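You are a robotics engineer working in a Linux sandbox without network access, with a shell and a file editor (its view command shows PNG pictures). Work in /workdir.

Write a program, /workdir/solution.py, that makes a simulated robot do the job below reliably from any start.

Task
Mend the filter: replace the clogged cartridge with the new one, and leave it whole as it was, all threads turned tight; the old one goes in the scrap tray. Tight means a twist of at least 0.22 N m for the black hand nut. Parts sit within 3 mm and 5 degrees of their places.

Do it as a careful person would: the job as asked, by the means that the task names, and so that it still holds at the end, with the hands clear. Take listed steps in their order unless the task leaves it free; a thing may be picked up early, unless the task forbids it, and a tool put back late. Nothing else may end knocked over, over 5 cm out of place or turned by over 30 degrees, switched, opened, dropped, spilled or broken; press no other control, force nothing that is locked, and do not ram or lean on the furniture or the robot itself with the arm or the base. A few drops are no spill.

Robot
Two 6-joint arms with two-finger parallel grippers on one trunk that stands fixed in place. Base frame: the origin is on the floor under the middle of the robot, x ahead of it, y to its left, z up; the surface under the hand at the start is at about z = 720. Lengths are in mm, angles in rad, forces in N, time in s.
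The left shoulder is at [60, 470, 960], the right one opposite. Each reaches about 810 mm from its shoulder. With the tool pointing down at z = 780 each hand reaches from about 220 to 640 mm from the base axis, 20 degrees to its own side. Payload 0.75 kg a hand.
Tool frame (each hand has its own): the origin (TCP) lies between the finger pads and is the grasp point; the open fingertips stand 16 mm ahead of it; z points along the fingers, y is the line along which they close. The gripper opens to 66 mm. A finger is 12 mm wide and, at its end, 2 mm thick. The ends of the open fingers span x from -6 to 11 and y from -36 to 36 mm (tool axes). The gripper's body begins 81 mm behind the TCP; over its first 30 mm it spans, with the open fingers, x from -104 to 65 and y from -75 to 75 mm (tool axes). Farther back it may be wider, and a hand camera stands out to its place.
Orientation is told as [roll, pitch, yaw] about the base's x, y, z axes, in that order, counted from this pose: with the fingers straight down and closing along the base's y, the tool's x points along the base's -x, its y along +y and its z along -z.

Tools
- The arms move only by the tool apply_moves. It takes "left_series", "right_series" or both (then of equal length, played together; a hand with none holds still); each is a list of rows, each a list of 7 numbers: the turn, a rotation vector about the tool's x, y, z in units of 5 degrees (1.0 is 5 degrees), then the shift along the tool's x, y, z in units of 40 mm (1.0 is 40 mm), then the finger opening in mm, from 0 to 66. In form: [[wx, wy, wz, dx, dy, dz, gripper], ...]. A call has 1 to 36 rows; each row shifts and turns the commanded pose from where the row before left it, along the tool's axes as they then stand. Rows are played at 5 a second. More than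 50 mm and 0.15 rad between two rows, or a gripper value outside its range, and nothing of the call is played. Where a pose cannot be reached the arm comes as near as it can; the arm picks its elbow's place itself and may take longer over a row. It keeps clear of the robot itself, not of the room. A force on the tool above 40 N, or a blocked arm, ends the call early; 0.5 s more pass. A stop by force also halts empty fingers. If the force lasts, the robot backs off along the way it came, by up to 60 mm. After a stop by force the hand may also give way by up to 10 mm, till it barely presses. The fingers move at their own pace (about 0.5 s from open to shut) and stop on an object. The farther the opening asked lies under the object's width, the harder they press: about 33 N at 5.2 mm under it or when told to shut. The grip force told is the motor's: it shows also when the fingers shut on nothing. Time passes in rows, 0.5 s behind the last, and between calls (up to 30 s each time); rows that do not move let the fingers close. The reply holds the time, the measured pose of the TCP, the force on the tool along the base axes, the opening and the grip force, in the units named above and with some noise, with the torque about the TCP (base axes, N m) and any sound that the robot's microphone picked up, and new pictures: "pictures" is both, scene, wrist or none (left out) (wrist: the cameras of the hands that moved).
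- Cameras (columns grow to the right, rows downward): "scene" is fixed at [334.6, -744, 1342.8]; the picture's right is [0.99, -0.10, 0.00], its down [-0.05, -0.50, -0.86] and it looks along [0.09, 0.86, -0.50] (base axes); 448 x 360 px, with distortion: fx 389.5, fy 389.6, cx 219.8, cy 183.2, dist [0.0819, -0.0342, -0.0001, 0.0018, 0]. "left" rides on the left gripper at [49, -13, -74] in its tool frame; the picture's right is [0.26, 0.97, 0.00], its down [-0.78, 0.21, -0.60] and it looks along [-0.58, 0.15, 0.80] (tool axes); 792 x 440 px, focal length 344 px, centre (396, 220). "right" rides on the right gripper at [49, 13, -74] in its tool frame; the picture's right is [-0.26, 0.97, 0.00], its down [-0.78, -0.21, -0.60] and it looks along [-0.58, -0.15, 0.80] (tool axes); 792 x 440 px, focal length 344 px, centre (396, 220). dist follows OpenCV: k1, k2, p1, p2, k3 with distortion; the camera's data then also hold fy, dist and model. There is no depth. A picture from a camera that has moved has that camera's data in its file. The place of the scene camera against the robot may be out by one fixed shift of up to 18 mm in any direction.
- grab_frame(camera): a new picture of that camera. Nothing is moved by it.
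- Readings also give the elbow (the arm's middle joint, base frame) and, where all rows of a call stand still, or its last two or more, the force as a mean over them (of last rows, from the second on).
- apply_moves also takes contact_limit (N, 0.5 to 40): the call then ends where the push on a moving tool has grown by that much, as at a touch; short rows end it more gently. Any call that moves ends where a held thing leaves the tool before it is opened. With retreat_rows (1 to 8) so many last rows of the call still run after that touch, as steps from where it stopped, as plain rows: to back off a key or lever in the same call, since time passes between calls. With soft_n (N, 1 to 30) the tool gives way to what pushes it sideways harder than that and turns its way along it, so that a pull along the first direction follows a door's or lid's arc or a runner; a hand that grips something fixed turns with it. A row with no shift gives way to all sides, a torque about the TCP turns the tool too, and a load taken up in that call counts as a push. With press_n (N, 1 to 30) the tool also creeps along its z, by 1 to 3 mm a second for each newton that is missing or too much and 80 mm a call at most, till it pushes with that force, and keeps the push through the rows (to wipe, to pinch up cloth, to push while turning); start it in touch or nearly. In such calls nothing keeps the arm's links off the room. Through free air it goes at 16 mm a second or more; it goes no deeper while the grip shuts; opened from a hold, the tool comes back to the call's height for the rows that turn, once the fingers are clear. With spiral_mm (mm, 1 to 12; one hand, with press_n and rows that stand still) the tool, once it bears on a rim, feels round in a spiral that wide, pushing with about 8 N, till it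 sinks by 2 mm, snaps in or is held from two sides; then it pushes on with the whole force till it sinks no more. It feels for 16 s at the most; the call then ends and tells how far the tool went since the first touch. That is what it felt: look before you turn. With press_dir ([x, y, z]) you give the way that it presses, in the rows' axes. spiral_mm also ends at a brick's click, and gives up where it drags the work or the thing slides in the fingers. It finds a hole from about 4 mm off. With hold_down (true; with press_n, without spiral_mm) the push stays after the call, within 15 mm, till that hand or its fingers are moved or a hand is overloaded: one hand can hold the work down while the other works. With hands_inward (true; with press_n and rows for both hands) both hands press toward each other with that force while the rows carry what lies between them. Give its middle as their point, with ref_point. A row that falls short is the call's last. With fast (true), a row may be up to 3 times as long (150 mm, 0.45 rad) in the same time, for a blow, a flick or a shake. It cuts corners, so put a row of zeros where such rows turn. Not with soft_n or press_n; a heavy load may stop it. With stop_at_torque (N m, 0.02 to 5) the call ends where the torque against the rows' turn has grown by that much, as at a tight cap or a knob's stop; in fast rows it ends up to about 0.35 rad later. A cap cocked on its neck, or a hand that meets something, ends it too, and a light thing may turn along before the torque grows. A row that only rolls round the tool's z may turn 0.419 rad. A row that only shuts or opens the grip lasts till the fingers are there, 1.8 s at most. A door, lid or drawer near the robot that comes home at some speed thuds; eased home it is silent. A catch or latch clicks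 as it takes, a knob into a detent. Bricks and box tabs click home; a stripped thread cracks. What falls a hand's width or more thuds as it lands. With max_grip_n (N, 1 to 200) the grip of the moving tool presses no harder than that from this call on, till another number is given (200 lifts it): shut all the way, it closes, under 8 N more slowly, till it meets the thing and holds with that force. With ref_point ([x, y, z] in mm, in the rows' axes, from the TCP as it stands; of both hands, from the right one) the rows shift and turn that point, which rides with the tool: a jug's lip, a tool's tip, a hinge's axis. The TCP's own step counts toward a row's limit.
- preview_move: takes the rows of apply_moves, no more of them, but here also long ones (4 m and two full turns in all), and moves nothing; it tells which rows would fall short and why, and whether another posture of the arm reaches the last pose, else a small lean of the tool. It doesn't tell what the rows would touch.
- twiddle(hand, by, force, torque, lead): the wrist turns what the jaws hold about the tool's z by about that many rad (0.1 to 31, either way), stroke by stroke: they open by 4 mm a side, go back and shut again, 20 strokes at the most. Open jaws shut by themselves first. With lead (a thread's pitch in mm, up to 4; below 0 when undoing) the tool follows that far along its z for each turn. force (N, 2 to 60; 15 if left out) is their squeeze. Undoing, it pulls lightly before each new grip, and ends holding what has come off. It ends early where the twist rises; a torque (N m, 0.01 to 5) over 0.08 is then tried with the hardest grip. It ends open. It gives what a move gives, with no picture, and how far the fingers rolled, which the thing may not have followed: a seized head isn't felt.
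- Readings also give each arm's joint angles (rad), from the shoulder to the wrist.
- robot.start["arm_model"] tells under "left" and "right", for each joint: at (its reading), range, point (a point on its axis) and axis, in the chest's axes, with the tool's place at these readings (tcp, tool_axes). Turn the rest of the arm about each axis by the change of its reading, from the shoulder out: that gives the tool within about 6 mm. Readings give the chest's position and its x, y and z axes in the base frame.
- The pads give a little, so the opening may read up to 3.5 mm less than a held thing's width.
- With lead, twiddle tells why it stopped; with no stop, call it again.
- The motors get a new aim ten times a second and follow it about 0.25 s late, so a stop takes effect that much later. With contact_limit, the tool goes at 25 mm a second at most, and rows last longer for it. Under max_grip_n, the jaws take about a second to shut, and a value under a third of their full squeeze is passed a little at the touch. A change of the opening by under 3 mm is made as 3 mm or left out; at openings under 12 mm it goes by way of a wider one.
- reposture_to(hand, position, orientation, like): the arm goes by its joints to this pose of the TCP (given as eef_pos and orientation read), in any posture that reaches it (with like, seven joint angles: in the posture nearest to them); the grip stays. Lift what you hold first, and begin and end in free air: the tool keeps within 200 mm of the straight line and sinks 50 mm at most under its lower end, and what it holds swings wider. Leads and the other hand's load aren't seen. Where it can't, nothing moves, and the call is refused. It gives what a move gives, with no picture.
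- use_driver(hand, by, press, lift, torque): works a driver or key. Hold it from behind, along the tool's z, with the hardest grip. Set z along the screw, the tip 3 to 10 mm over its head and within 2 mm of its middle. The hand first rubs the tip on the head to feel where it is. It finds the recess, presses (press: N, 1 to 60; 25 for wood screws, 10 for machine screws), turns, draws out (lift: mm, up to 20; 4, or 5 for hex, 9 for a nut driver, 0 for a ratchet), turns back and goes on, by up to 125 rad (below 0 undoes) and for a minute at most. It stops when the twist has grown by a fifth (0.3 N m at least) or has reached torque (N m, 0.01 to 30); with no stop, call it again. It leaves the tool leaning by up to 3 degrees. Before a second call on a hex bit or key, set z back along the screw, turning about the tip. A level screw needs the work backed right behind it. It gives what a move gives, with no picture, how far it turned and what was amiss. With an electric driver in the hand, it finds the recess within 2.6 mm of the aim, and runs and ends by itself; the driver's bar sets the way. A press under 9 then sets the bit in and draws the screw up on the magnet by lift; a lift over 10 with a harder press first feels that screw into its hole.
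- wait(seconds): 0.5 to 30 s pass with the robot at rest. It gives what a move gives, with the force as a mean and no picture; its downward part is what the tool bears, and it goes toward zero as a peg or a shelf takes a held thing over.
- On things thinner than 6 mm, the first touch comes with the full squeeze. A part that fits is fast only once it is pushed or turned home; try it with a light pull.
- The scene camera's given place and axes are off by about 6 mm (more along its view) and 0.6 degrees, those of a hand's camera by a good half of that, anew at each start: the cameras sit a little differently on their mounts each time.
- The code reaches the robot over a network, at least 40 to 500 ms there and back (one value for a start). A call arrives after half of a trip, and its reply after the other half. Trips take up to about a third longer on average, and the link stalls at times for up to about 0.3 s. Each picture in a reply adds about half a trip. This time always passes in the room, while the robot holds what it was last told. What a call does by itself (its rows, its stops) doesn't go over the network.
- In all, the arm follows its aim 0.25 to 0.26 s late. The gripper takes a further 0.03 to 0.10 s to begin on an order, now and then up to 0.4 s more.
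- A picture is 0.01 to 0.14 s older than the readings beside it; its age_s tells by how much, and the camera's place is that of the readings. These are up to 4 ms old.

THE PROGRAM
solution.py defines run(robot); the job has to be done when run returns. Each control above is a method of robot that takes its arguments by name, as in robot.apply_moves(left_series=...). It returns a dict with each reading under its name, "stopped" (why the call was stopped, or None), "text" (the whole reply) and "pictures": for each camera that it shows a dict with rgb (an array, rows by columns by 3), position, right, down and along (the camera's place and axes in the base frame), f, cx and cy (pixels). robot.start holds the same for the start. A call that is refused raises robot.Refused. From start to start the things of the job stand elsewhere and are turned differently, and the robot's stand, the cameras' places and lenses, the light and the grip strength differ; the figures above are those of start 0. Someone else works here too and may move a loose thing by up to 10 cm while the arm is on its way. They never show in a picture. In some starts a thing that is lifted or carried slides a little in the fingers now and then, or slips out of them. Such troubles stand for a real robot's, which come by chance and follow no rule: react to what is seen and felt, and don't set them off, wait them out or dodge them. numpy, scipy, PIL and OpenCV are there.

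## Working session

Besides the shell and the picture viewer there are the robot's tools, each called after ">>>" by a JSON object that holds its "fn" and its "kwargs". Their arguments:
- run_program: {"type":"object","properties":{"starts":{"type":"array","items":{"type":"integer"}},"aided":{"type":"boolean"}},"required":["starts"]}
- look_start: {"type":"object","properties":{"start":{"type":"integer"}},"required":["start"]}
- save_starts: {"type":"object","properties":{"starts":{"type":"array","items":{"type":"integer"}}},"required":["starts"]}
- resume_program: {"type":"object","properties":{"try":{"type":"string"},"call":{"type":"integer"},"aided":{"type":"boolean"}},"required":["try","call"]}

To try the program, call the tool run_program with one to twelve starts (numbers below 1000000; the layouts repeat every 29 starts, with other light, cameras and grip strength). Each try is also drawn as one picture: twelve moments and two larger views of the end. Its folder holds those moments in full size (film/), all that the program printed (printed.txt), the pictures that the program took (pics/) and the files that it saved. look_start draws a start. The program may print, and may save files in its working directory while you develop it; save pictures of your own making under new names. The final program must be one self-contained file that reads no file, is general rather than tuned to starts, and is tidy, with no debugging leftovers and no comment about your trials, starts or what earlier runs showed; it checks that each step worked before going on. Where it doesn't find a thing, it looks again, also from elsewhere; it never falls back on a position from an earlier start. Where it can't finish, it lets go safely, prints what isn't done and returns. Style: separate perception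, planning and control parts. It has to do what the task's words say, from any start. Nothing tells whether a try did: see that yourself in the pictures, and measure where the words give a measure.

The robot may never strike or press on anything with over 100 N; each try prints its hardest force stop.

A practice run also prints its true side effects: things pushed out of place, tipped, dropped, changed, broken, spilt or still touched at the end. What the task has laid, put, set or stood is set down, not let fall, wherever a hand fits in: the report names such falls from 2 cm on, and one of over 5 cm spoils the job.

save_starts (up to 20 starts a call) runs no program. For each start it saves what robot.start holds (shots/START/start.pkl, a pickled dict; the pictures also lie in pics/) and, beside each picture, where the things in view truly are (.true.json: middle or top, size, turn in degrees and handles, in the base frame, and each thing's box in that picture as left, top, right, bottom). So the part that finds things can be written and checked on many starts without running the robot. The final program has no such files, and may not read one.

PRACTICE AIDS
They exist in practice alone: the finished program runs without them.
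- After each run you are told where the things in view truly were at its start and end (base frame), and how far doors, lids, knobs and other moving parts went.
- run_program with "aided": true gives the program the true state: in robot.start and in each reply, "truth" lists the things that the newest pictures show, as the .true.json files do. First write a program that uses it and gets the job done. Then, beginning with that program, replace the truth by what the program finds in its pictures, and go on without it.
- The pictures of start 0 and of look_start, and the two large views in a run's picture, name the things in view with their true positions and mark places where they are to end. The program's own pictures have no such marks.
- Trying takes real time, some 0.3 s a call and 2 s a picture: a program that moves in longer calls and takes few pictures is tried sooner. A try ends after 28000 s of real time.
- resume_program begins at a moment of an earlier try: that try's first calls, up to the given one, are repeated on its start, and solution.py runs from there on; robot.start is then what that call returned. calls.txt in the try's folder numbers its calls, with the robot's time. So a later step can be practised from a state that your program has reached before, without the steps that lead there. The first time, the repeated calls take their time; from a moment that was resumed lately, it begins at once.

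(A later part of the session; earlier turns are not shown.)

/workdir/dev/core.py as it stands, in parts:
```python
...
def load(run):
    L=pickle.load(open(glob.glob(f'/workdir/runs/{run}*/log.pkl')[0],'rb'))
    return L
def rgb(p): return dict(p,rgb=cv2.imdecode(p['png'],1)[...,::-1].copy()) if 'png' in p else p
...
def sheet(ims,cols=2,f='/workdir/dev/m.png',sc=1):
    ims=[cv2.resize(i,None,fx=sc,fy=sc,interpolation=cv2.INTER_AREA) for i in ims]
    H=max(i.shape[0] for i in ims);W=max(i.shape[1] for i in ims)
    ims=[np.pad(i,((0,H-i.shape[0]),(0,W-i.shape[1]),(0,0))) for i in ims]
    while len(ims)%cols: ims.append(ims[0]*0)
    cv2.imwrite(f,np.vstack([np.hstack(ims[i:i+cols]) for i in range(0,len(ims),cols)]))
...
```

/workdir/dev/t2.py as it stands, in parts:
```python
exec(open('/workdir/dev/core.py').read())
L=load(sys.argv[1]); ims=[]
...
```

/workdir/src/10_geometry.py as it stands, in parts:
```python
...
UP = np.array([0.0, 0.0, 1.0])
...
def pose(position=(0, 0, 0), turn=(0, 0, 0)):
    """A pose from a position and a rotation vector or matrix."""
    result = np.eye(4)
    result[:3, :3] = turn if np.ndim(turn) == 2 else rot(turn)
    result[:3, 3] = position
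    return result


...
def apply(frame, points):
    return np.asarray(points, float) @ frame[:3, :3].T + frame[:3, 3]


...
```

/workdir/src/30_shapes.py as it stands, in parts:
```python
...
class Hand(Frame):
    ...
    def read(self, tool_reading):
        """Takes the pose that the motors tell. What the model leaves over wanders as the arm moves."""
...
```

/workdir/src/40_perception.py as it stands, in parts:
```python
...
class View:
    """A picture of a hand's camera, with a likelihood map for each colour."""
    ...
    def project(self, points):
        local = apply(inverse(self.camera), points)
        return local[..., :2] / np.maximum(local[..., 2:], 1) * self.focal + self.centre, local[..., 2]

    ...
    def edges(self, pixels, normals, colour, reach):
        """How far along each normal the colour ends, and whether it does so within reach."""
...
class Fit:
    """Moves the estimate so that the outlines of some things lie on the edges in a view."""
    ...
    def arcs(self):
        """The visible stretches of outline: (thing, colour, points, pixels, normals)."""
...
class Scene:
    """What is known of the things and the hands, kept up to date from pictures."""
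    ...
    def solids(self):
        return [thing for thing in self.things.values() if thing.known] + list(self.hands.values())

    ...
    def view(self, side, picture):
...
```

```bash
cd /workdir; tail -n +17 runs/014_start25/printed.txt | cut -c1-130 | sed 's/| new.*//' | head -120
```

```text
#32 r righ ok 178 0.89 0.3 | base ok 301 0.77 2.4 | tray NO 55 0.36 1.4
#34 r righ ok 178 0.97 0.3 | base ok 325 0.79 1.6 
True
#44  t 94.2 [394.5 -74.4 885.4] F [0.9, 2.5, 0.0] Tz 0.02 gap 65.9 q5 2.602 
#45 r righ ok 178 1.00 0.4 | base ok 334 0.68 1.1
#46 l left ok 176 0.94 0.2 | base ok 164 0.63 1.0 
      T ter base [388.0, -113.0, 797.0] y-107.0 t0 | hand nut [392.0, -69.0, 877.0] y-107.0 t0 |
#54 roll 0.00 t 109.4 [395.  -74.9 886.1] F [1.4, 3.3, 0.6] Tz 0.01 gap 35.7 q5 2.592 
#57 roll 0.21 t 114.3 [395.  -75.3 886.5] F [-1.0, -1.7, -0.4] Tz 0.05 gap 35.5 q5 2.386 
#60 roll 0.42 t 119.2 [394.2 -74.2 885.3] F [-4.8, -6.0, 0.2] Tz -0.01 gap 35.9 q5 2.180 
#63 roll 0.63 t 125.1 [394.8 -73.9 885.7] F [-3.5, -3.8, -0.8] Tz -0.03 gap 35.3 q5 1.966 
#67 roll 0.84 t 132.0 [394.7 -74.  886.6] F [3.9, 4.6, 0.9] Tz -0.03 gap 35.9 q5 1.758 
#70 roll 1.05 t 137.4 [395.2 -74.6 885.7] F [-5.7, -7.2, -0.5] Tz -0.01 gap 35.7 q5 1.552 
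#72 r base ok 346 0.74 0.9
      T ter base [388.0, -113.0, 797.0] y-107.0 t0 | hand nut [391.0, -69.0, 877.0] y-107.0 t0 |
#76 shut t 147.8 [394.5 -73.7 886.2] F [-9.5, -10.1, -0.7] Tz -0.03 gap 35.5 q5 2.603 
#77    r 0.03 t 149.3 [394.3 -73.6 886.2] F [0.7, 2.2, 0.4] Tz -0.18 gap 35.5 q5 2.595 
#78    r 0.06 t 150.9 [394.4 -73.7 886.2] F [-5.6, -5.5, 0.3] Tz -0.29 gap 35.5 q5 2.573 
#79    r 0.09 t 152.5 [394.4 -73.6 886.1] F [10.9, 13.0, 4.6] Tz -0.16 gap 35.5 q5 2.534 
#80    r 0.12 t 154.3 [394.3 -73.8 886.2] F [-4.8, -6.3, 0.0] Tz -0.18 gap 35.5 q5 2.492 
#81    r 0.15 t 155.9 [394.1 -73.9 886.2] F [-2.9, -3.8, -0.4] Tz -0.11 gap 35.5 q5 2.464 
#82    r 0.18 t 157.7 [394.1 -74.1 886.3] F [2.0, 1.6, 3.9] Tz -0.09 gap 35.5 q5 2.426 
#83    r 0.21 t 159.2 [394.  -74.  886.2] F [8.9, 9.4, 5.1] Tz -0.14 gap 35.5 q5 2.405 
#84    r 0.24 t 160.8 [394.  -74.1 886.3] F [1.4, 1.9, 0.5] Tz -0.04 gap 35.5 q5 2.365 
#85    r 0.27 t 162.4 [394.  -74.1 886.3] F [3.0, 4.1, 1.6] Tz -0.07 gap 35.5 q5 2.337 
#86    r 0.30 t 163.9 [394.  -74.  886.2] F [6.5, 7.1, 2.1] Tz -0.08 gap 35.5 q5 2.311 
#87    r 0.33 t 165.5 [394.1 -74.  886.2] F [9.6, 11.3, 5.6] Tz -0.01 gap 35.5 q5 2.276 
#88    r 0.36 t 167.1 [394.  -73.9 886.2] F [8.6, 10.1, 5.1] Tz -0.02 gap 35.5 q5 2.246 
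#89    r 0.39 t 168.7 [394.  -73.9 886.3] F [2.5, 2.9, 2.5] Tz -0.04 gap 35.5 q5 2.215 
#91 turned t 178.7 [394.2 -74.1 887.2] F [2.5, 3.6, 1.7] Tz -0.07 gap 35.5 q5 -2.592 
#92 l left ok 176 0.94 0.2 | base ok 156 0.63 1.3 
      T ter base [388.0, -113.0, 797.0] y-105.0 t0 | hand nut [390.0, -69.0, 878.0] y-169.0 t0 |
#93 pull t 181.1 [394.2 -74.1 887.2] F [6.2, 8.6, 0.3] Tz -0.01 gap 35.5 q5 -2.593 
      T ter base [388.0, -113.0, 797.0] y-105.0 t0 | hand nut [390.0, -69.0, 878.0] y-169.0 t0 |
#100 r base ok 303 0.58 1.9
    base [393.4 -74.4 720. ] yaw -105.2
    nut [393.5 -74.3 863.6] yaw -109.4
#101 shut t 199.1 [393.7 -74.6 886.2] F [-6.9, -6.9, 0.3] Tz -0.01 gap 35.3 q5 2.602 
#103 turned t 209.2 [391.9 -74.1 887.3] F [-4.9, -4.7, -0.1] Tz -0.04 gap 35.3 q5 -2.591 
#104 l left ok 176 0.94 0.2 | base ok 154 0.64 1.2 
      T ter base [387.0, -113.0, 797.0] y-104.0 t0 | hand nut [389.0, -69.0, 879.0] y128.0 t0 |
#105 pull t 211.5 [392.  -74.  887.2] F [10.7, 13.0, 2.6] Tz 0.0 gap 35.3 q5 -2.593 
      T ter base [387.0, -113.0, 797.0] y-104.0 t0 | hand nut [389.0, -69.0, 879.0] y128.0 t0 |
#112 r base ok 303 0.52 1.5
    base [392.3 -74.3 720. ] yaw -104.3
    nut [392.4 -74.1 864.2] yaw -112.4
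#117 shut t 236.1 [392.6 -74.9 887. ] F [1.9, 2.6, -0.5] Tz 0.01 gap 34.9 q5 2.600 
#119 turned t 246.2 [389.7 -73.4 887.8] F [6.9, 10.2, 4.8] Tz -0.05 gap 34.9 q5 -2.590 
#120 l left ok 176 0.94 0.2 | base ok 154 0.58 1.5 
      T ter base [386.0, -112.0, 797.0] y-103.0 t0 | hand nut [387.0, -69.0, 880.0] y65.0 t0 |
#121 pull t 248.6 [389.3 -73.4 887.8] F [10.4, 12.5, 4.1] Tz 0.03 gap 34.9 q5 -2.589 
      T ter base [386.0, -113.0, 797.0] y-103.0 t0 | hand nut [387.0, -69.0, 880.0] y65.0 t0 |
#128 r base ok 302 0.54 2.2
    base [390.7 -73.6 720. ] yaw -103.1
    nut [390.8 -73.4 865.1] yaw -115.8
#131 shut t 268.8 [391.1 -73.7 888.8] F [-0.3, -0.8, 0.4] Tz 0.03 gap 34.9 q5 2.607 
#133 turned t 278.8 [391.1 -74.1 890.2] F [9.6, 11.0, 6.2] Tz -0.06 gap 34.9 q5 -2.581 
#134 l left ok 176 0.94 0.2 | base ok 156 0.59 1.1 
      T ter base [386.0, -114.0, 797.0] y-104.0 t0 | hand nut [388.0, -70.0, 881.0] y2.0 t0 |
#135 pull t 281.0 [391.1 -74.1 890.3] F [-5.3, -5.1, -5.2] Tz 0.03 gap 34.9 q5 -2.578 
      T ter base [386.0, -114.0, 797.0] y-104.0 t0 | hand nut [388.0, -70.0, 881.0] y2.0 t0 |
#142 r base ok 303 0.55 1.4
    base [391.2 -74.5 720. ] yaw -103.8
    nut [391.3 -74.2 866.2] yaw -118.2
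#150 shut t 309.4 [391.8 -74.2 889.2] F [3.6, 5.8, -0.2] Tz 0.01 gap 35.1 q5 2.599 
#152 turned t 319.3 [391.2 -74.1 890.2] F [10.1, 11.0, 6.2] Tz -0.08 gap 35.1 q5 -2.591 
#153 l left ok 176 0.94 0.1 | base ok 156 0.61 0.6 
      T ter base [386.0, -114.0, 797.0] y-104.0 t0 | hand nut [387.0, -70.0, 882.0] y-60.0 t0 |
#154 pull t 321.7 [391.2 -74.  890.3] F [-0.7, -2.1, -4.0] Tz 0.04 gap 35.1 q5 -2.587 
      T ter base [386.0, -114.0, 797.0] y-104.0 t0 | hand nut [387.0, -70.0, 882.0] y-60.0 t0 |
#161 r base ok 306 0.57 1.6
    base [390.9 -74.6 720. ] yaw -103.6
    nut [391.  -74.4 867.5] yaw -120.6
#170 shut t 352.1 [391.3 -74.9 889.4] F [9.9, 10.7, 1.7] Tz 0.05 gap 35.3 q5 2.596 
#172 turned t 362.2 [390.3 -74.1 890.5] F [2.0, 3.3, -0.4] Tz -0.02 gap 35.3 q5 -2.601 
#173 l left ok 176 0.94 0.1 | base ok 155 0.61 0.5 
      T ter base [386.0, -114.0, 797.0] y-103.0 t0 | hand nut [387.0, -70.0, 883.0] y-123.0 t0 |
#174 pull t 364.6 [390.5 -74.3 890.6] F [10.8, 13.9, 1.0] Tz -0.01 gap 35.3 q5 -2.599 
      T ter base [386.0, -114.0, 797.0] y-103.0 t0 | hand nut [387.0, -70.0, 883.0] y-123.0 t0 |
#181 r base ok 306 0.56 1.4
    base [390.8 -74.6 720. ] yaw -103.5
    nut [391.  -74.4 868.7] yaw -122.2
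#185 shut t 386.2 [391.1 -74.7 891.4] F [4.7, 6.2, -0.3] Tz 0.01 gap 35.5 q5 2.603 
#187 turned t 396.2 [389.8 -73.9 892.2] F [-1.2, -0.3, 0.1] Tz -0.01 gap 35.5 q5 -2.590 
#188 l left ok 176 0.94 0.1 | base ok 156 0.62 1.0 
      T ter base [385.0, -114.0, 797.0] y-103.0 t0 | hand nut [386.0, -70.0, 884.0] y175.0 t0 |
#189 pull t 398.5 [390.3 -74.1 892.2] F [9.7, 10.9, 1.3] Tz 0.07 gap 35.5 q5 -2.583 
      T ter base [386.0, -114.0, 797.0] y-103.0 t0 | hand nut [387.0, -70.0, 884.0] y175.0 t0 |
#196 r base ok 307 0.57 1.0
    base [390.4 -74.5 720. ] yaw -103.1
    nut [390.6 -74.3 869.8] yaw -125.6
#203 shut t 426.4 [390.7 -75.1 892.1] F [8.3, 10.4, 0.3] Tz 0.07 gap 35.7 q5 2.594 
#205 turned t 436.3 [389.  -74.3 894.3] F [-7.7, -8.8, -2.2] Tz 0.03 gap 35.7 q5 -2.604 
#206 l left ok 176 0.94 0.1 | base ok 159 0.58 0.7 
      T ter base [385.0, -113.0, 797.0] y-103.0 t0 | hand nut [386.0, -72.0, 886.0] y112.0 t0 |
#207 pull t 438.7 [389.6 -75.5 894.3] F [10.1, 11.0, 0.9] Tz 0.0 gap 35.7 q5 -2.602 
      T ter base [385.0, -113.0, 797.0] y-103.0 t0 | hand nut [386.0, -70.0, 886.0] y113.0 t1 |
#214 r base ok 304 0.56 1.9
    base [389.3 -74.3 720. ] yaw -102.9
    nut [389.4 -74.1 869.4] yaw -128.9
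#219 shut t 463.1 [389.9 -75.  894.4] F [-10.1, -10.9, 0.6] Tz -0.01 gap 35.7 q5 2.603 
#221 turned t 473.1 [390.2 -75.1 896.6] F [4.1, 4.0, 0.4] Tz -0.02 gap 35.7 q5 -2.598 
#222 l left ok 176 0.94 0.1 | base ok 163 0.55 1.7 
      T ter base [384.0, -113.0, 797.0] y-102.0 t0 | hand nut [387.0, -71.0, 887.0] y50.0 t0 |
#223 pull t 475.5 [390.5 -74.9 898.7] F [7.9, 8.9, 2.4] Tz -0.05 gap 35.7 q5 -2.590 
      T ter base [384.0, -113.0, 797.0] y-102.0 t0 | hand nut [387.0, -71.0, 888.0] y50.0 t0 |
#230 r base ok 307 0.59 1.7
    base [388.4 -73.1 720. ] yaw -101.5
    nut [388.5 -72.9 869.6] yaw -132.7
#235 shut t 500.4 [388.8 -73.2 894. ] F [-3.6, -5.0, -0.1] Tz -0.04 gap 35.7 q5 2.604 
#237 turned t 510.4 [388.4 -71.9 895.4] F [7.2, 9.1, 1.6] Tz 0.03 gap 35.7 q5 -2.592 
#238 l left ok 176 0.94 0.1 | base ok 160 0.59 1.0 
      T ter base [385.0, -112.0, 797.0] y-100.0 t0 | hand nut [384.0, -69.0, 886.0] y-13.0 t1 |
#239 pull t 512.8 [389.5 -71.4 898.5] F [8.1, 9.0, 1.4] Tz -0.01 gap 35.7 q5 -2.583 
      T ter base [385.0, -112.0, 797.0] y-100.0 t0 | hand nut [385.0, -68.0, 888.0] y-14.0 t1 |
#246 r base ok 310 0.54 1.4
    base [387.8 -72.7 720. ] yaw -100.3
    nut [387.9 -72.4 869.8] yaw -134.8
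```

```bash
cd /workdir; ls -l --time-style=full-iso runs/014_start25/pics/*.png | awk '{print $7,$9}' | sed 's/runs.*pics.//' | cut -c1-8,19-40 | awk 'NR%6==0' | tr '\n' ' '; uptime; ps aux --sort=-%cpu | head -4 | cut -c1-150; python3 - <<'E'
import cv2,numpy as np
def crop(f,cx,cy,w,s): 
    im=cv2.imread('runs/014_start25/pics/'+f)[::-1,::-1]; im=np.clip(im[cy-w:cy+w,cx-w:cx+w]*1.6,0,255).astype(np.uint8); return cv2.resize(im,(400,400),interpolation=cv2.INTER_CUBIC)
cv2.imwrite('dev/m.png',np.hstack([crop('045_right.png',385,300,130,1),crop('246_right.png',385,300,130,1),crop('046_left.png',400,190,60,1),crop('239_left.png',400,190,60,1)]))
E
```

```text
00:00:00 011_left.png 00:00:00 027_right.png 00:00:00 045_right.png 00:00:00 126_right.png 00:00:00 158_right.png 00:00:00 195_right.png 00:00:00 234_right.png 00:00:00 271_right.png  09:36:59 up  1:56,  0 users,  load average: 0.04, 0.05, 0.01
USER       PID %CPU %MEM    VSZ   RSS TTY      STAT START   TIME COMMAND
root         1  0.3  0.3  65236 12904 ?        S<Ll 07:39   0:26 /process_api --firecracker-init --addr 0.0.0.0:2024 --max-ws-buffer-size 32768 --bloc
root      2517  0.3  0.0      0     0 ?        I    09:16   0:04 [kdamond.0][ WARN:0@0.049] global loadsave.cpp:275 findDecoder imread_('runs/014_start25/pics/246_right.png'): can't open/read file: check file path/integrity
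Traceback (most recent call last):
  File "<stdin>", line 4, in <module>
  File "<stdin>", line 3, in crop
TypeError: 'NoneType' object is not subscriptable
```

View /workdir/dev/m.png

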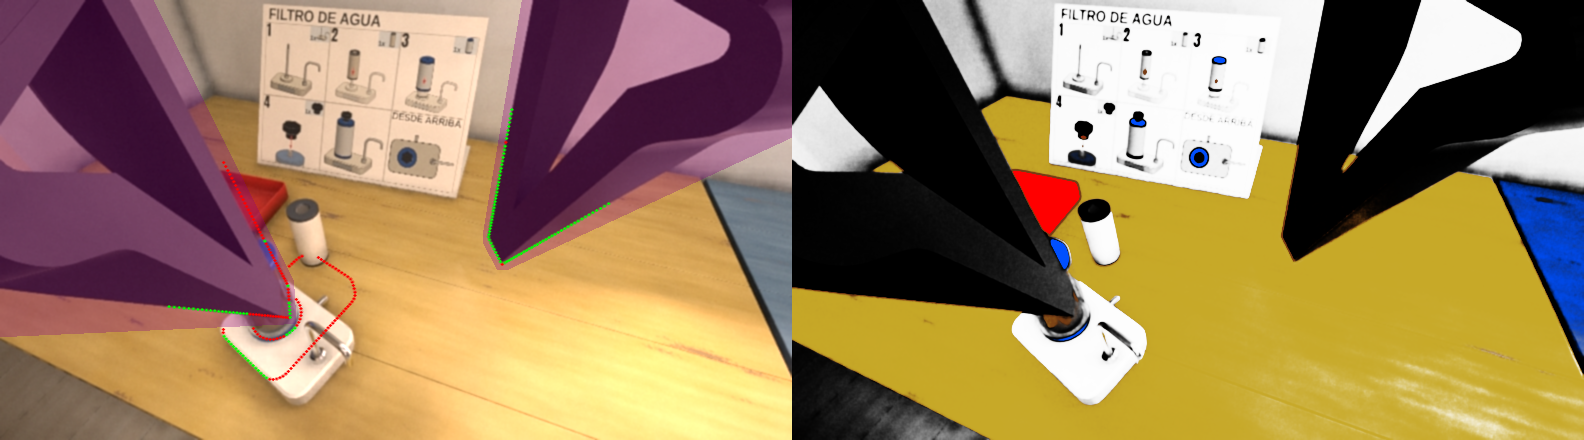

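```bash
cd /workdir; cat >> dev/core.py <<'E'
def at(L,i):
    """Scene and view at log entry i (a look)."""
    d=L[i][2]; st=[n['state'] for n in L[i][2].get('notes',[]) if 'state' in n]
    j=i
    while not st: j-=1; st=[n['state'] for n in L[j][2].get('notes',[]) if 'state' in n]
    st=st[-1]; S=Scene(); F=S.belief.frames; S.belief.covariance=st['cov'].astype(float)
    for f,(p,l) in zip(F,st['frames']): f.parent=None if p is None else F[p]; f.local=l
    for t,k in zip(S.things.values(),st['known']): t.known=k
    for h,r,g in zip(S.hands.values(),st['readings'],st['gaps']): h.linkage.reading=r; h.gap=g
    (c,p),=d['pictures'].items()
    if j!=i: return S,S.view(c,rgb(p))
    return S,View(rgb(p),S.hands[c],S.wood[c])
def zoom(S,v,X,half,size=400,over=True,gain=1.6):
    c,z=v.project(np.array(X,float)); w=int(half*v.focal/z); s=size/2/w
    M=np.array([[s,0,size/2-c[0]*s],[0,s,size/2-c[1]*s]]); im=cv2.warpAffine(np.clip(v.image[...,::-1]*gain,0,255).astype(np.uint8),M,(size,size),flags=cv2.INTER_CUBIC)
    if over:
        for t,col,P,px,n in Fit(v,[t for t in S.things.values() if t.known],S.solids()).arcs():
            d,ok=v.edges(px,n,col,2); ok&=np.abs(d)<1.2
            for p,o in zip(px,ok): cv2.circle(im,tuple(np.int32((M@np.r_[p,1])*16)),18,(0,255,0) if o else (0,0,255),-1,16,4)
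    return im[::-1,::-1].copy()
E
cat > dev/z.py <<'E'
exec(open('/workdir/dev/core.py').read())
L=load(sys.argv[1]); ims=[]
for a in sys.argv[2:]:
    i,name,dz,half,*o=a.split(','); S,v=at(L,int(i)); t=[t for n,t in S.things.items() if n.startswith(name)][0]
    ims.append(zoom(S,v,apply(t.pose(),UP*float(dz)),float(half),over=not o)); cv2.putText(ims[-1],i,(3,14),0,.5,(0,255,255),1)
sheet(ims,min(4,len(ims)))
E
python3 dev/z.py 014 45,nut,15,35 246,nut,15,35 46,nut,10,40 239,nut,10,40,n 17,nut,10,40 19,nut,10,40 46,base,20,110 12,base,20,110; head -5 runs/014_start25/calls.txt | cut -c1-150; tail -3 runs/014_start25/calls.txt | cut -c1-150
```

```text
1 0.9 s reposture_to
2 1.2 s grab_frame
3 5.3 s reposture_to
4 5.5 s grab_frame
5 11.7 s apply_moves
244 526.2 s apply_moves
245 528.5 s apply_moves
246 528.8 s grab_frameTraceback (most recent call last):
  File "/workdir/dev/z.py", line 4, in <module>
    i,name,dz,half,*o=a.split(','); S,v=at(L,int(i)); t=[t for n,t in S.things.items() if n.startswith(name)][0]
                                        ~~^^^^^^^^^^
  File "<string>", line 33, in at
ValueError: not enough values to unpack (expected 1, got 0)
```

View /workdir/dev/m.png

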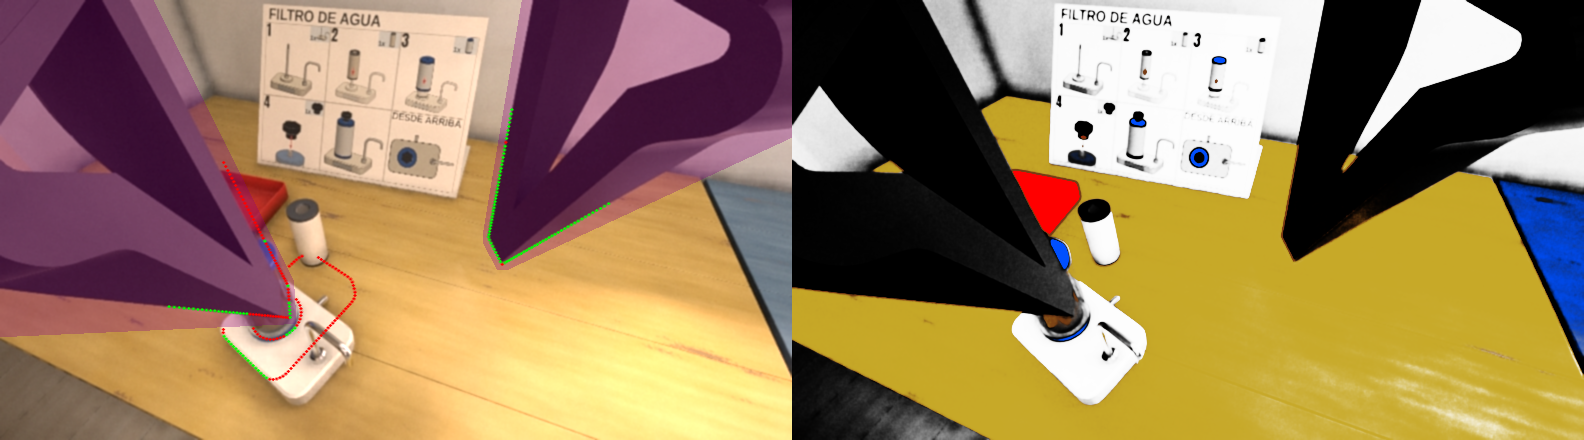

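```bash
cd /workdir; wc -l src/*.py dev/*.py; cat src/10_geometry.py src/20_estimation.py
```

```text
   107 src/10_geometry.py
   101 src/20_estimation.py
   155 src/30_shapes.py
   307 src/40_perception.py
   130 src/50_control.py
    93 src/60_planning.py
    85 src/70_job.py
    12 dev/a1.py
    15 dev/a2.py
    33 dev/ba.py
    42 dev/c1.py
    41 dev/cal.py
    21 dev/chk.py
    22 dev/col.py
    43 dev/core.py
    22 dev/devfit.py
    18 dev/devlog.py
    22 dev/e1.py
    17 dev/e2.py
    37 dev/e3.py
    30 dev/e4.py
     8 dev/e5.py
     8 dev/e6.py
    97 dev/eng.py
    22 dev/fing.py
    46 dev/fing2.py
    10 dev/fkt.py
    88 dev/lib.py
    11 dev/mont.py
    23 dev/ov.py
    21 dev/sid.py
    19 dev/sid2.py
    17 dev/sid3.py
     9 dev/sid4.py
    32 dev/sid5.py
    19 dev/sid6.py
    13 dev/sid7.py
    19 dev/t1.py
    17 dev/t2.py
    15 dev/tab.py
    29 dev/x1.py
     6 dev/z.py
  1882 total
"""Mend the water filter: nut off, housing off, swap the cartridge, housing on, nut tight.

Parts of this file: geometry, estimation, perception, control, planning, the job.
Lengths are in mm and angles in rad; a pose is a 4 x 4 matrix in the robot's base frame.
"""
import cv2
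import numpy as np
from scipy.linalg import block_diag
from scipy.spatial.transform import Rotation


class Trouble(Exception):
    """A step cannot be finished."""


# ======================================================================================
# Geometry
# ======================================================================================

TABLE = 720.0
UP = np.array([0.0, 0.0, 1.0])
FINGERS_DOWN = np.diag([-1.0, 1.0, -1.0])
HANDS = ("left", "right")

SHOULDER = {"left": np.array([60.0, 470.0, 960.0]), "right": np.array([60.0, -470.0, 960.0])}
LINKS = np.array([[0, 0, 0], [0, 0, 0], [59.55, 0, 300], [0, 0, 300], [0, 0, 0], [0, 0, 0]])
JOINT_AXES = np.eye(3)[[2, 1, 1, 2, 1, 2]]
HAND_LENGTH = 199.7
UPPER_ARM, FOREARM = np.linalg.norm(LINKS[2:4], axis=1)
ELBOW_STRAIGHT = np.arctan2(LINKS[2, 0], LINKS[2, 2])


def rot(vector):
    return cv2.Rodrigues(np.asarray(vector, float))[0]


def rotvec(matrix):
    return Rotation.from_matrix(matrix).as_rotvec()


def pose(position=(0, 0, 0), turn=(0, 0, 0)):
    """A pose from a position and a rotation vector or matrix."""
    result = np.eye(4)
    result[:3, :3] = turn if np.ndim(turn) == 2 else rot(turn)
    result[:3, 3] = position
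    return result


def inverse(frame):
    return pose(-frame[:3, :3].T @ frame[:3, 3], frame[:3, :3].T)


def apply(frame, points):
    return np.asarray(points, float) @ frame[:3, :3].T + frame[:3, 3]


def difference(start, end):
    """Shift and turn from one pose to another, in the axes of the first."""
    step = inverse(start) @ end
    return np.r_[step[:3, 3], rotvec(step[:3, :3])]


def adjoint(frame):
    """Turns a small motion in the frame's own axes into one in the base frame."""
    turn, result = frame[:3, :3], np.zeros((6, 6))
    result[:3, :3] = result[3:, 3:] = turn
    result[:3, 3:] = np.cross(frame[:3, 3], turn.T).T
    return result


def raised(frame, height):
    return pose(UP * height) @ frame


def blend(start, end, share):
    step = difference(start, end) * share
    return start @ pose(step[:3], step[3:])


def forward(joints):
    """The tool's pose from the shoulder, and the small motion that each joint gives."""
    frame, screws = np.eye(4), []
    for link, axis, angle in zip(LINKS, JOINT_AXES, joints):
        frame = frame @ pose(link, axis * angle)
        direction = frame[:3, :3] @ axis
        screws.append(np.r_[np.cross(frame[:3, 3], direction), direction])
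    return frame @ pose(UP * HAND_LENGTH), np.array(screws).T


def backward(tool):
    """Joint angles, elbow up, for a tool pose from the shoulder; stretched out if too far."""
    x, y, z = tool[:3, 3] - HAND_LENGTH * tool[:3, 2]
    cosine = (x * x + y * y + z * z - UPPER_ARM ** 2 - FOREARM ** 2) / (2 * UPPER_ARM * FOREARM)
    bend, waist = np.arccos(np.clip(cosine, -1, 1)), np.arctan2(y, x)
    upper = np.arctan2(np.hypot(x, y), z) - np.arctan2(FOREARM * np.sin(bend), UPPER_ARM + FOREARM * np.cos(bend))
    wrist = (rot(UP * waist) @ rot([0, upper + bend, 0])).T @ tool[:3, :3]
    return np.array([waist, upper - ELBOW_STRAIGHT, bend + ELBOW_STRAIGHT, np.arctan2(wrist[1, 2], wrist[0, 2]),
                     np.arccos(np.clip(wrist[2, 2], -1, 1)), np.arctan2(wrist[2, 1], -wrist[2, 0])])


def bearing(origin, point):
    return np.arctan2(point[1] - origin[1], point[0] - origin[0])


def tool_pose(position, heading, tilt=0.0, roll=0.0):
    """Fingers down, then tilted towards the heading and rolled about themselves."""
    return pose(position, rot(UP * heading) @ rot([0, -tilt, 0]) @ FINGERS_DOWN @ rot(UP * roll))


# ======================================================================================
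# Estimation: one Kalman filter over the arms' errors and the things' poses
# ======================================================================================

def spread(shift, turn):
    """Six standard deviations; either half may be given as one number or as three."""
    return np.r_[np.broadcast_to(shift, 3), np.broadcast_to(turn, 3)].astype(float)


class Belief:
    """The covariance of the errors of all frames, six numbers for each."""

    def __init__(self):
        self.frames = []
        self.covariance = np.zeros((0, 0))

    def add(self, frame, sigma):
        self.frames.append(frame)
        self.covariance = block_diag(self.covariance, np.diag(sigma ** 2))
        return slice(len(self.covariance) - 6, len(self.covariance))

    def save(self):
        return self.covariance.copy(), [(frame.parent, frame.local) for frame in self.frames]

    def restore(self, saved):
        self.covariance = saved[0].copy()
        for frame, (parent, local) in zip(self.frames, saved[1]):
            frame.parent, frame.local = parent, local

    def update(self, measure, stages):
        """Iterated update; returns by how many standard deviations the frames had to move.

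        measure(stage) gives the Jacobian of what was measured, its information matrix and its pull.
        """
        total = np.zeros(len(self.covariance))
        for stage in stages:
            jacobian, information, pull = measure(stage)
            cross = self.covariance @ jacobian.T
            weight = np.linalg.inv(np.eye(len(pull)) + information @ jacobian @ cross)
            force = weight @ (pull + information @ jacobian @ total)
            step, total = cross @ force - total, cross @ force
            for frame in self.frames:
                frame.correct(step[frame.index])
        self.covariance -= cross @ weight @ information @ cross.T
        self.covariance = (self.covariance + self.covariance.T) / 2
        return np.sqrt(max(force @ jacobian @ total, 0.0))


class Frame:
    """A pose against a parent frame (None: the room), known up to a small motion in its own axes."""

    def __init__(self, belief, parent, local, sigma):
        self.belief, self.parent, self.local = belief, parent, local
        self.index = belief.add(self, sigma)

    def pose(self):
        return self.parent.pose() @ self.local if self.parent else self.local

    def position(self):
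        return self.pose()[:3, 3]

    def motions(self):
        return adjoint(self.pose())

    def jacobian(self):
        result = self.parent.jacobian() if self.parent else np.zeros((6, len(self.belief.covariance)))
        result[:, self.index] += self.motions()
        return result

    def correct(self, step):
        self.local = self.local @ pose(step[:3], step[3:])

    def loosen(self, sigma):
        self.belief.covariance[self.index, self.index] += np.diag(sigma ** 2)

    def reset(self, parent, local, sigma):
        self.parent, self.local = parent, local
        self.belief.covariance[self.index] = self.belief.covariance[:, self.index] = 0
        self.loosen(sigma)


class Linkage(Frame):
    """The end of an arm: its joints are read with fixed offsets, which are what is estimated."""

    def __init__(self, belief, shoulder, sigma):
        super().__init__(belief, shoulder, np.zeros(6), sigma)
        self.reading = np.zeros(6)

    def pose(self):
        return self.parent.pose() @ forward(self.reading + self.local)[0]

    def motions(self):
        return adjoint(self.parent.pose()) @ forward(self.reading + self.local)[1]

    def correct(self, step):
        self.local = self.local + step

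    def reading_for(self, tool):
        return backward(inverse(self.parent.pose()) @ tool) - self.local
```

```bash
cd /workdir; cat src/30_shapes.py
```

```text
# ======================================================================================
# Perception, part 1: the shapes and colours of the things
# ======================================================================================

# Mean and spread of ln(blue/green), ln(red/green) and ln(green), each less that of the table top.
COLOURS = {
    "wood": ((0.00, 0.00, -0.05), (0.08, 0.05, 0.35)),
    "pale": ((0.40, -0.11, 0.25), (0.14, 0.08, 0.28)),
    "dark": ((0.50, -0.14, -1.15), (0.14, 0.09, 0.45)),
    "blue": ((0.97, -0.59, -0.70), (0.16, 0.14, 0.50)),
    "red": ((0.40, 0.93, -1.10), (0.22, 0.22, 0.50)),
    "brown": ((0.15, 0.22, -0.50), (0.12, 0.09, 0.40)),
}
SIDES = np.array([[np.cos(a), np.sin(a), 0] for a in np.arange(16) * np.pi / 8] + [UP, -UP])


def rings(*profile, lobes=0.0):
    """Corners of a round piece from (radius, height) pairs; lobes makes it six-sided."""
    angle = np.arange(48) * np.pi / 24
    scale = 1 - lobes * np.cos(3 * angle) ** 2
    return np.vstack([np.c_[r * scale * np.cos(angle), r * scale * np.sin(angle), 0 * angle + z] for r, z in profile])


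def block(x_range, y_range, corner, *profile):
    """Corners of a box with round upright edges, from (inset, height) pairs."""
    angle = (np.linspace(0, 1, 8) + np.arange(4)[:, None]).ravel() * np.pi / 2
    x = np.where(np.repeat([1, 0, 0, 1], 8), x_range[1] - corner, x_range[0] + corner)
    y = np.where(np.repeat([1, 1, 0, 0], 8), y_range[1] - corner, y_range[0] + corner)
    return np.vstack([np.c_[x + (corner - inset) * np.cos(angle), y + (corner - inset) * np.sin(angle), 0 * angle + z]
                      for inset, z in profile])


class Part:
    """A convex piece of a thing. One without a colour is not looked for, but it hides and obstructs."""

    def __init__(self, points, colour=None):
        self.points, self.colour = points, colour
        self.extent = (points @ SIDES.T).max(0)
        self.skin = points[::max(1, len(points) // 32)]

    def distances(self, points):
        """How far points in the thing's frame lie outside each bounding plane."""
        return points @ SIDES.T - self.extent

    def hides(self, eye, points, margin):
        near, far = self.distances(eye) - margin, self.distances(points) - margin
        crossing = near / np.where(near == far, 1e-9, near - far)
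        enters = np.where(near > 0, np.where(far > 0, np.inf, crossing), 0).max(1)
        leaves = np.where((near <= 0) & (far > 0), crossing, 1).min(1)
        return enters <= leaves


def cartridge_parts(colour):
    return [Part(rings((22, 0), (22, 3))), Part(rings((21.5, 3), (21.5, 96.5)), colour),
            Part(rings((22, 96.5), (22, 99.3), (21.3, 100)), "dark")]


# Every thing has its origin in the middle of its underside; the base has it under the rod.
SHAPES = {
    "base": [Part(block((-54.9, 95.4), (-50.1, 50.1), 18.9, (2.5, 0), (0, 2.5), (0, 22.7), (3.3, 26)), "pale"),
             Part(rings((4, 26), (4, 154))),
             Part(block((62, 78), (-8, 8), 7, (0, 26), (0, 104))),
             Part(block((66, 142), (-6, 6), 5, (0, 68), (0, 104))),
             Part(block((14, 26), (50, 68), 1, (0, 7), (0, 19)))],
    "housing": [Part(rings((29.2, 0.5), (29.2, 6)), "blue"), Part(rings((28.5, 8), (28.5, 109))),
                Part(rings((29.6, 109.8), (29.6, 116.1), (27.7, 118)), "blue")],
    "nut": [Part(rings((10, 0), (10, 12)), "dark"),
            Part(rings((18.5, 13), (18.5, 24), (16.5, 26), lobes=0.1), "dark")],
    "old cartridge": cartridge_parts("brown"),
    "new cartridge": cartridge_parts("pale"),
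    "tray": [Part(block((-75, 75), (-69.7, 69.7), 11.5, (2.4, 0), (0, 32.3), (1.2, 33.5)), "red")],
}

# How high above the table each part's underside lies in the whole filter.
SEATS = {"old cartridge": 34.0, "new cartridge": 34.0, "housing": 26.0, "nut": 144.0}

# The hand, in the tool frame. A finger's points are given outwards from the face of its pad.
FINGER_TIP = np.array([[15.2, 15.7, -18], [8.7, 0.2, 15.6], [-1.2, -0.2, 14.56], [-15.7, 3.85, -24.9]])
FINGER_ROOT = np.array([[20, 34, -42], [20, 75, -55], [-27, 6, -55], [-20, 75, -62]])
GRIPPER_BODY = Part(block((-104, 65), (-75, 75), 20, (0, -200), (0, -81)))
CAMERA_BODY = Part(block((35, 80), (-36, 36), 5, (0, -105), (0, -62)))
CAMERA_MOUNT = {
    "left": pose([48.5, -12.8, -74.5], Rotation.from_matrix(
        [[0.2559, -0.7759, -0.5766], [0.9667, 0.2053, 0.1528], [0, -0.5965, 0.8026]]).as_matrix()),
    "right": pose([48.6, 12.7, -73.7], Rotation.from_matrix(
        [[-0.2559, -0.7759, -0.5766], [0.9667, -0.2053, -0.1528], [0, -0.5965, 0.8026]]).as_matrix()),
}


def finger_points(points, gap, side):
    return (points + [0, gap / 2, 0]) * [1, side, 1]


def hand_parts(gap):
    sections = [[(-7, 12, 0, 8, 0), (-2, 9, 0, 2, 16)], [(-16, 16, 0, 19, -25), (-7, 12, 0, 8, 0)],
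                [(-25, 22, 0, 42, -81), (-16, 16, 0, 19, -25)]]
    fingers = [np.array([[x, y, z] for x0, x1, y0, y1, z in section for x in (x0, x1) for y in (y0, y1)])
               for section in sections]
    return [GRIPPER_BODY, CAMERA_BODY] + [Part(finger_points(f, gap, side)) for f in fingers for side in (1, -1)]


class Thing(Frame):
    """A rigid thing of the job. It is unknown until it has been found."""

    def __init__(self, belief, name):
        super().__init__(belief, None, pose(), spread(0, 0))
        self.name, self.parts, self.known = name, SHAPES[name], False
        corners = np.vstack([part.points for part in self.parts])
        self.height, self.radius = corners[:, 2].max(), np.hypot(*corners[:, :2].T).max()

    def outline(self, view):
        """For each coloured part: points on its outline (base frame), their outward normals, the colour."""
        frame = self.pose()
        for part in self.parts:
            corners = apply(frame, part.points)
            pixels, depth = view.project(corners)
            if part.colour and depth.min() > 15:
                loop = cv2.convexHull(pixels.astype(np.float32), returnPoints=False).ravel()
                yield *view.trace(corners[np.r_[loop, loop[0]]]), part


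class Hand(Frame):
    """The tool frame, with the arm's chain of frames behind it and the camera's on it."""

    def __init__(self, belief, side):
        shoulder = Frame(belief, None, pose(SHOULDER[side]), spread(4, (0.015, 0.015, 0.001)))
        self.linkage = Linkage(belief, shoulder, np.array([0.02, 0.02, 0.02, 0.05, 0.035, 0.05]))
        super().__init__(belief, self.linkage, pose(), spread(0, 0))
        self.mount = Frame(belief, self, CAMERA_MOUNT[side], spread(3, 0.005))
        self.camera = Frame(belief, self.mount, pose(), spread(0, 0))
        self.name, self.gap = side, 66.0

    @property
    def parts(self):
        return hand_parts(self.gap)

    def read(self, tool_reading):
        """Takes the pose that the motors tell. What the model leaves over wanders as the arm moves."""
        reading = backward(pose(-SHOULDER[self.name]) @ tool_reading)
        kept = np.exp(-np.linalg.norm(reading - self.linkage.reading) / 0.7)
        self.linkage.reading = reading
        self.local = blend(pose(), self.local, kept)
        self.belief.covariance[self.index] *= kept
        self.belief.covariance[:, self.index] *= kept
        self.loosen(spread(0.5, 0.0015) * np.sqrt(1 - kept ** 2))

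    def reading_for(self, tool):
        return self.linkage.reading_for(tool @ inverse(self.local))

    def outline(self, view):
        for side in (1, -1):
            corners = finger_points(FINGER_TIP, self.gap, side)
            yield *view.trace(apply(self.pose(), corners)), Part(corners, "shade")
```

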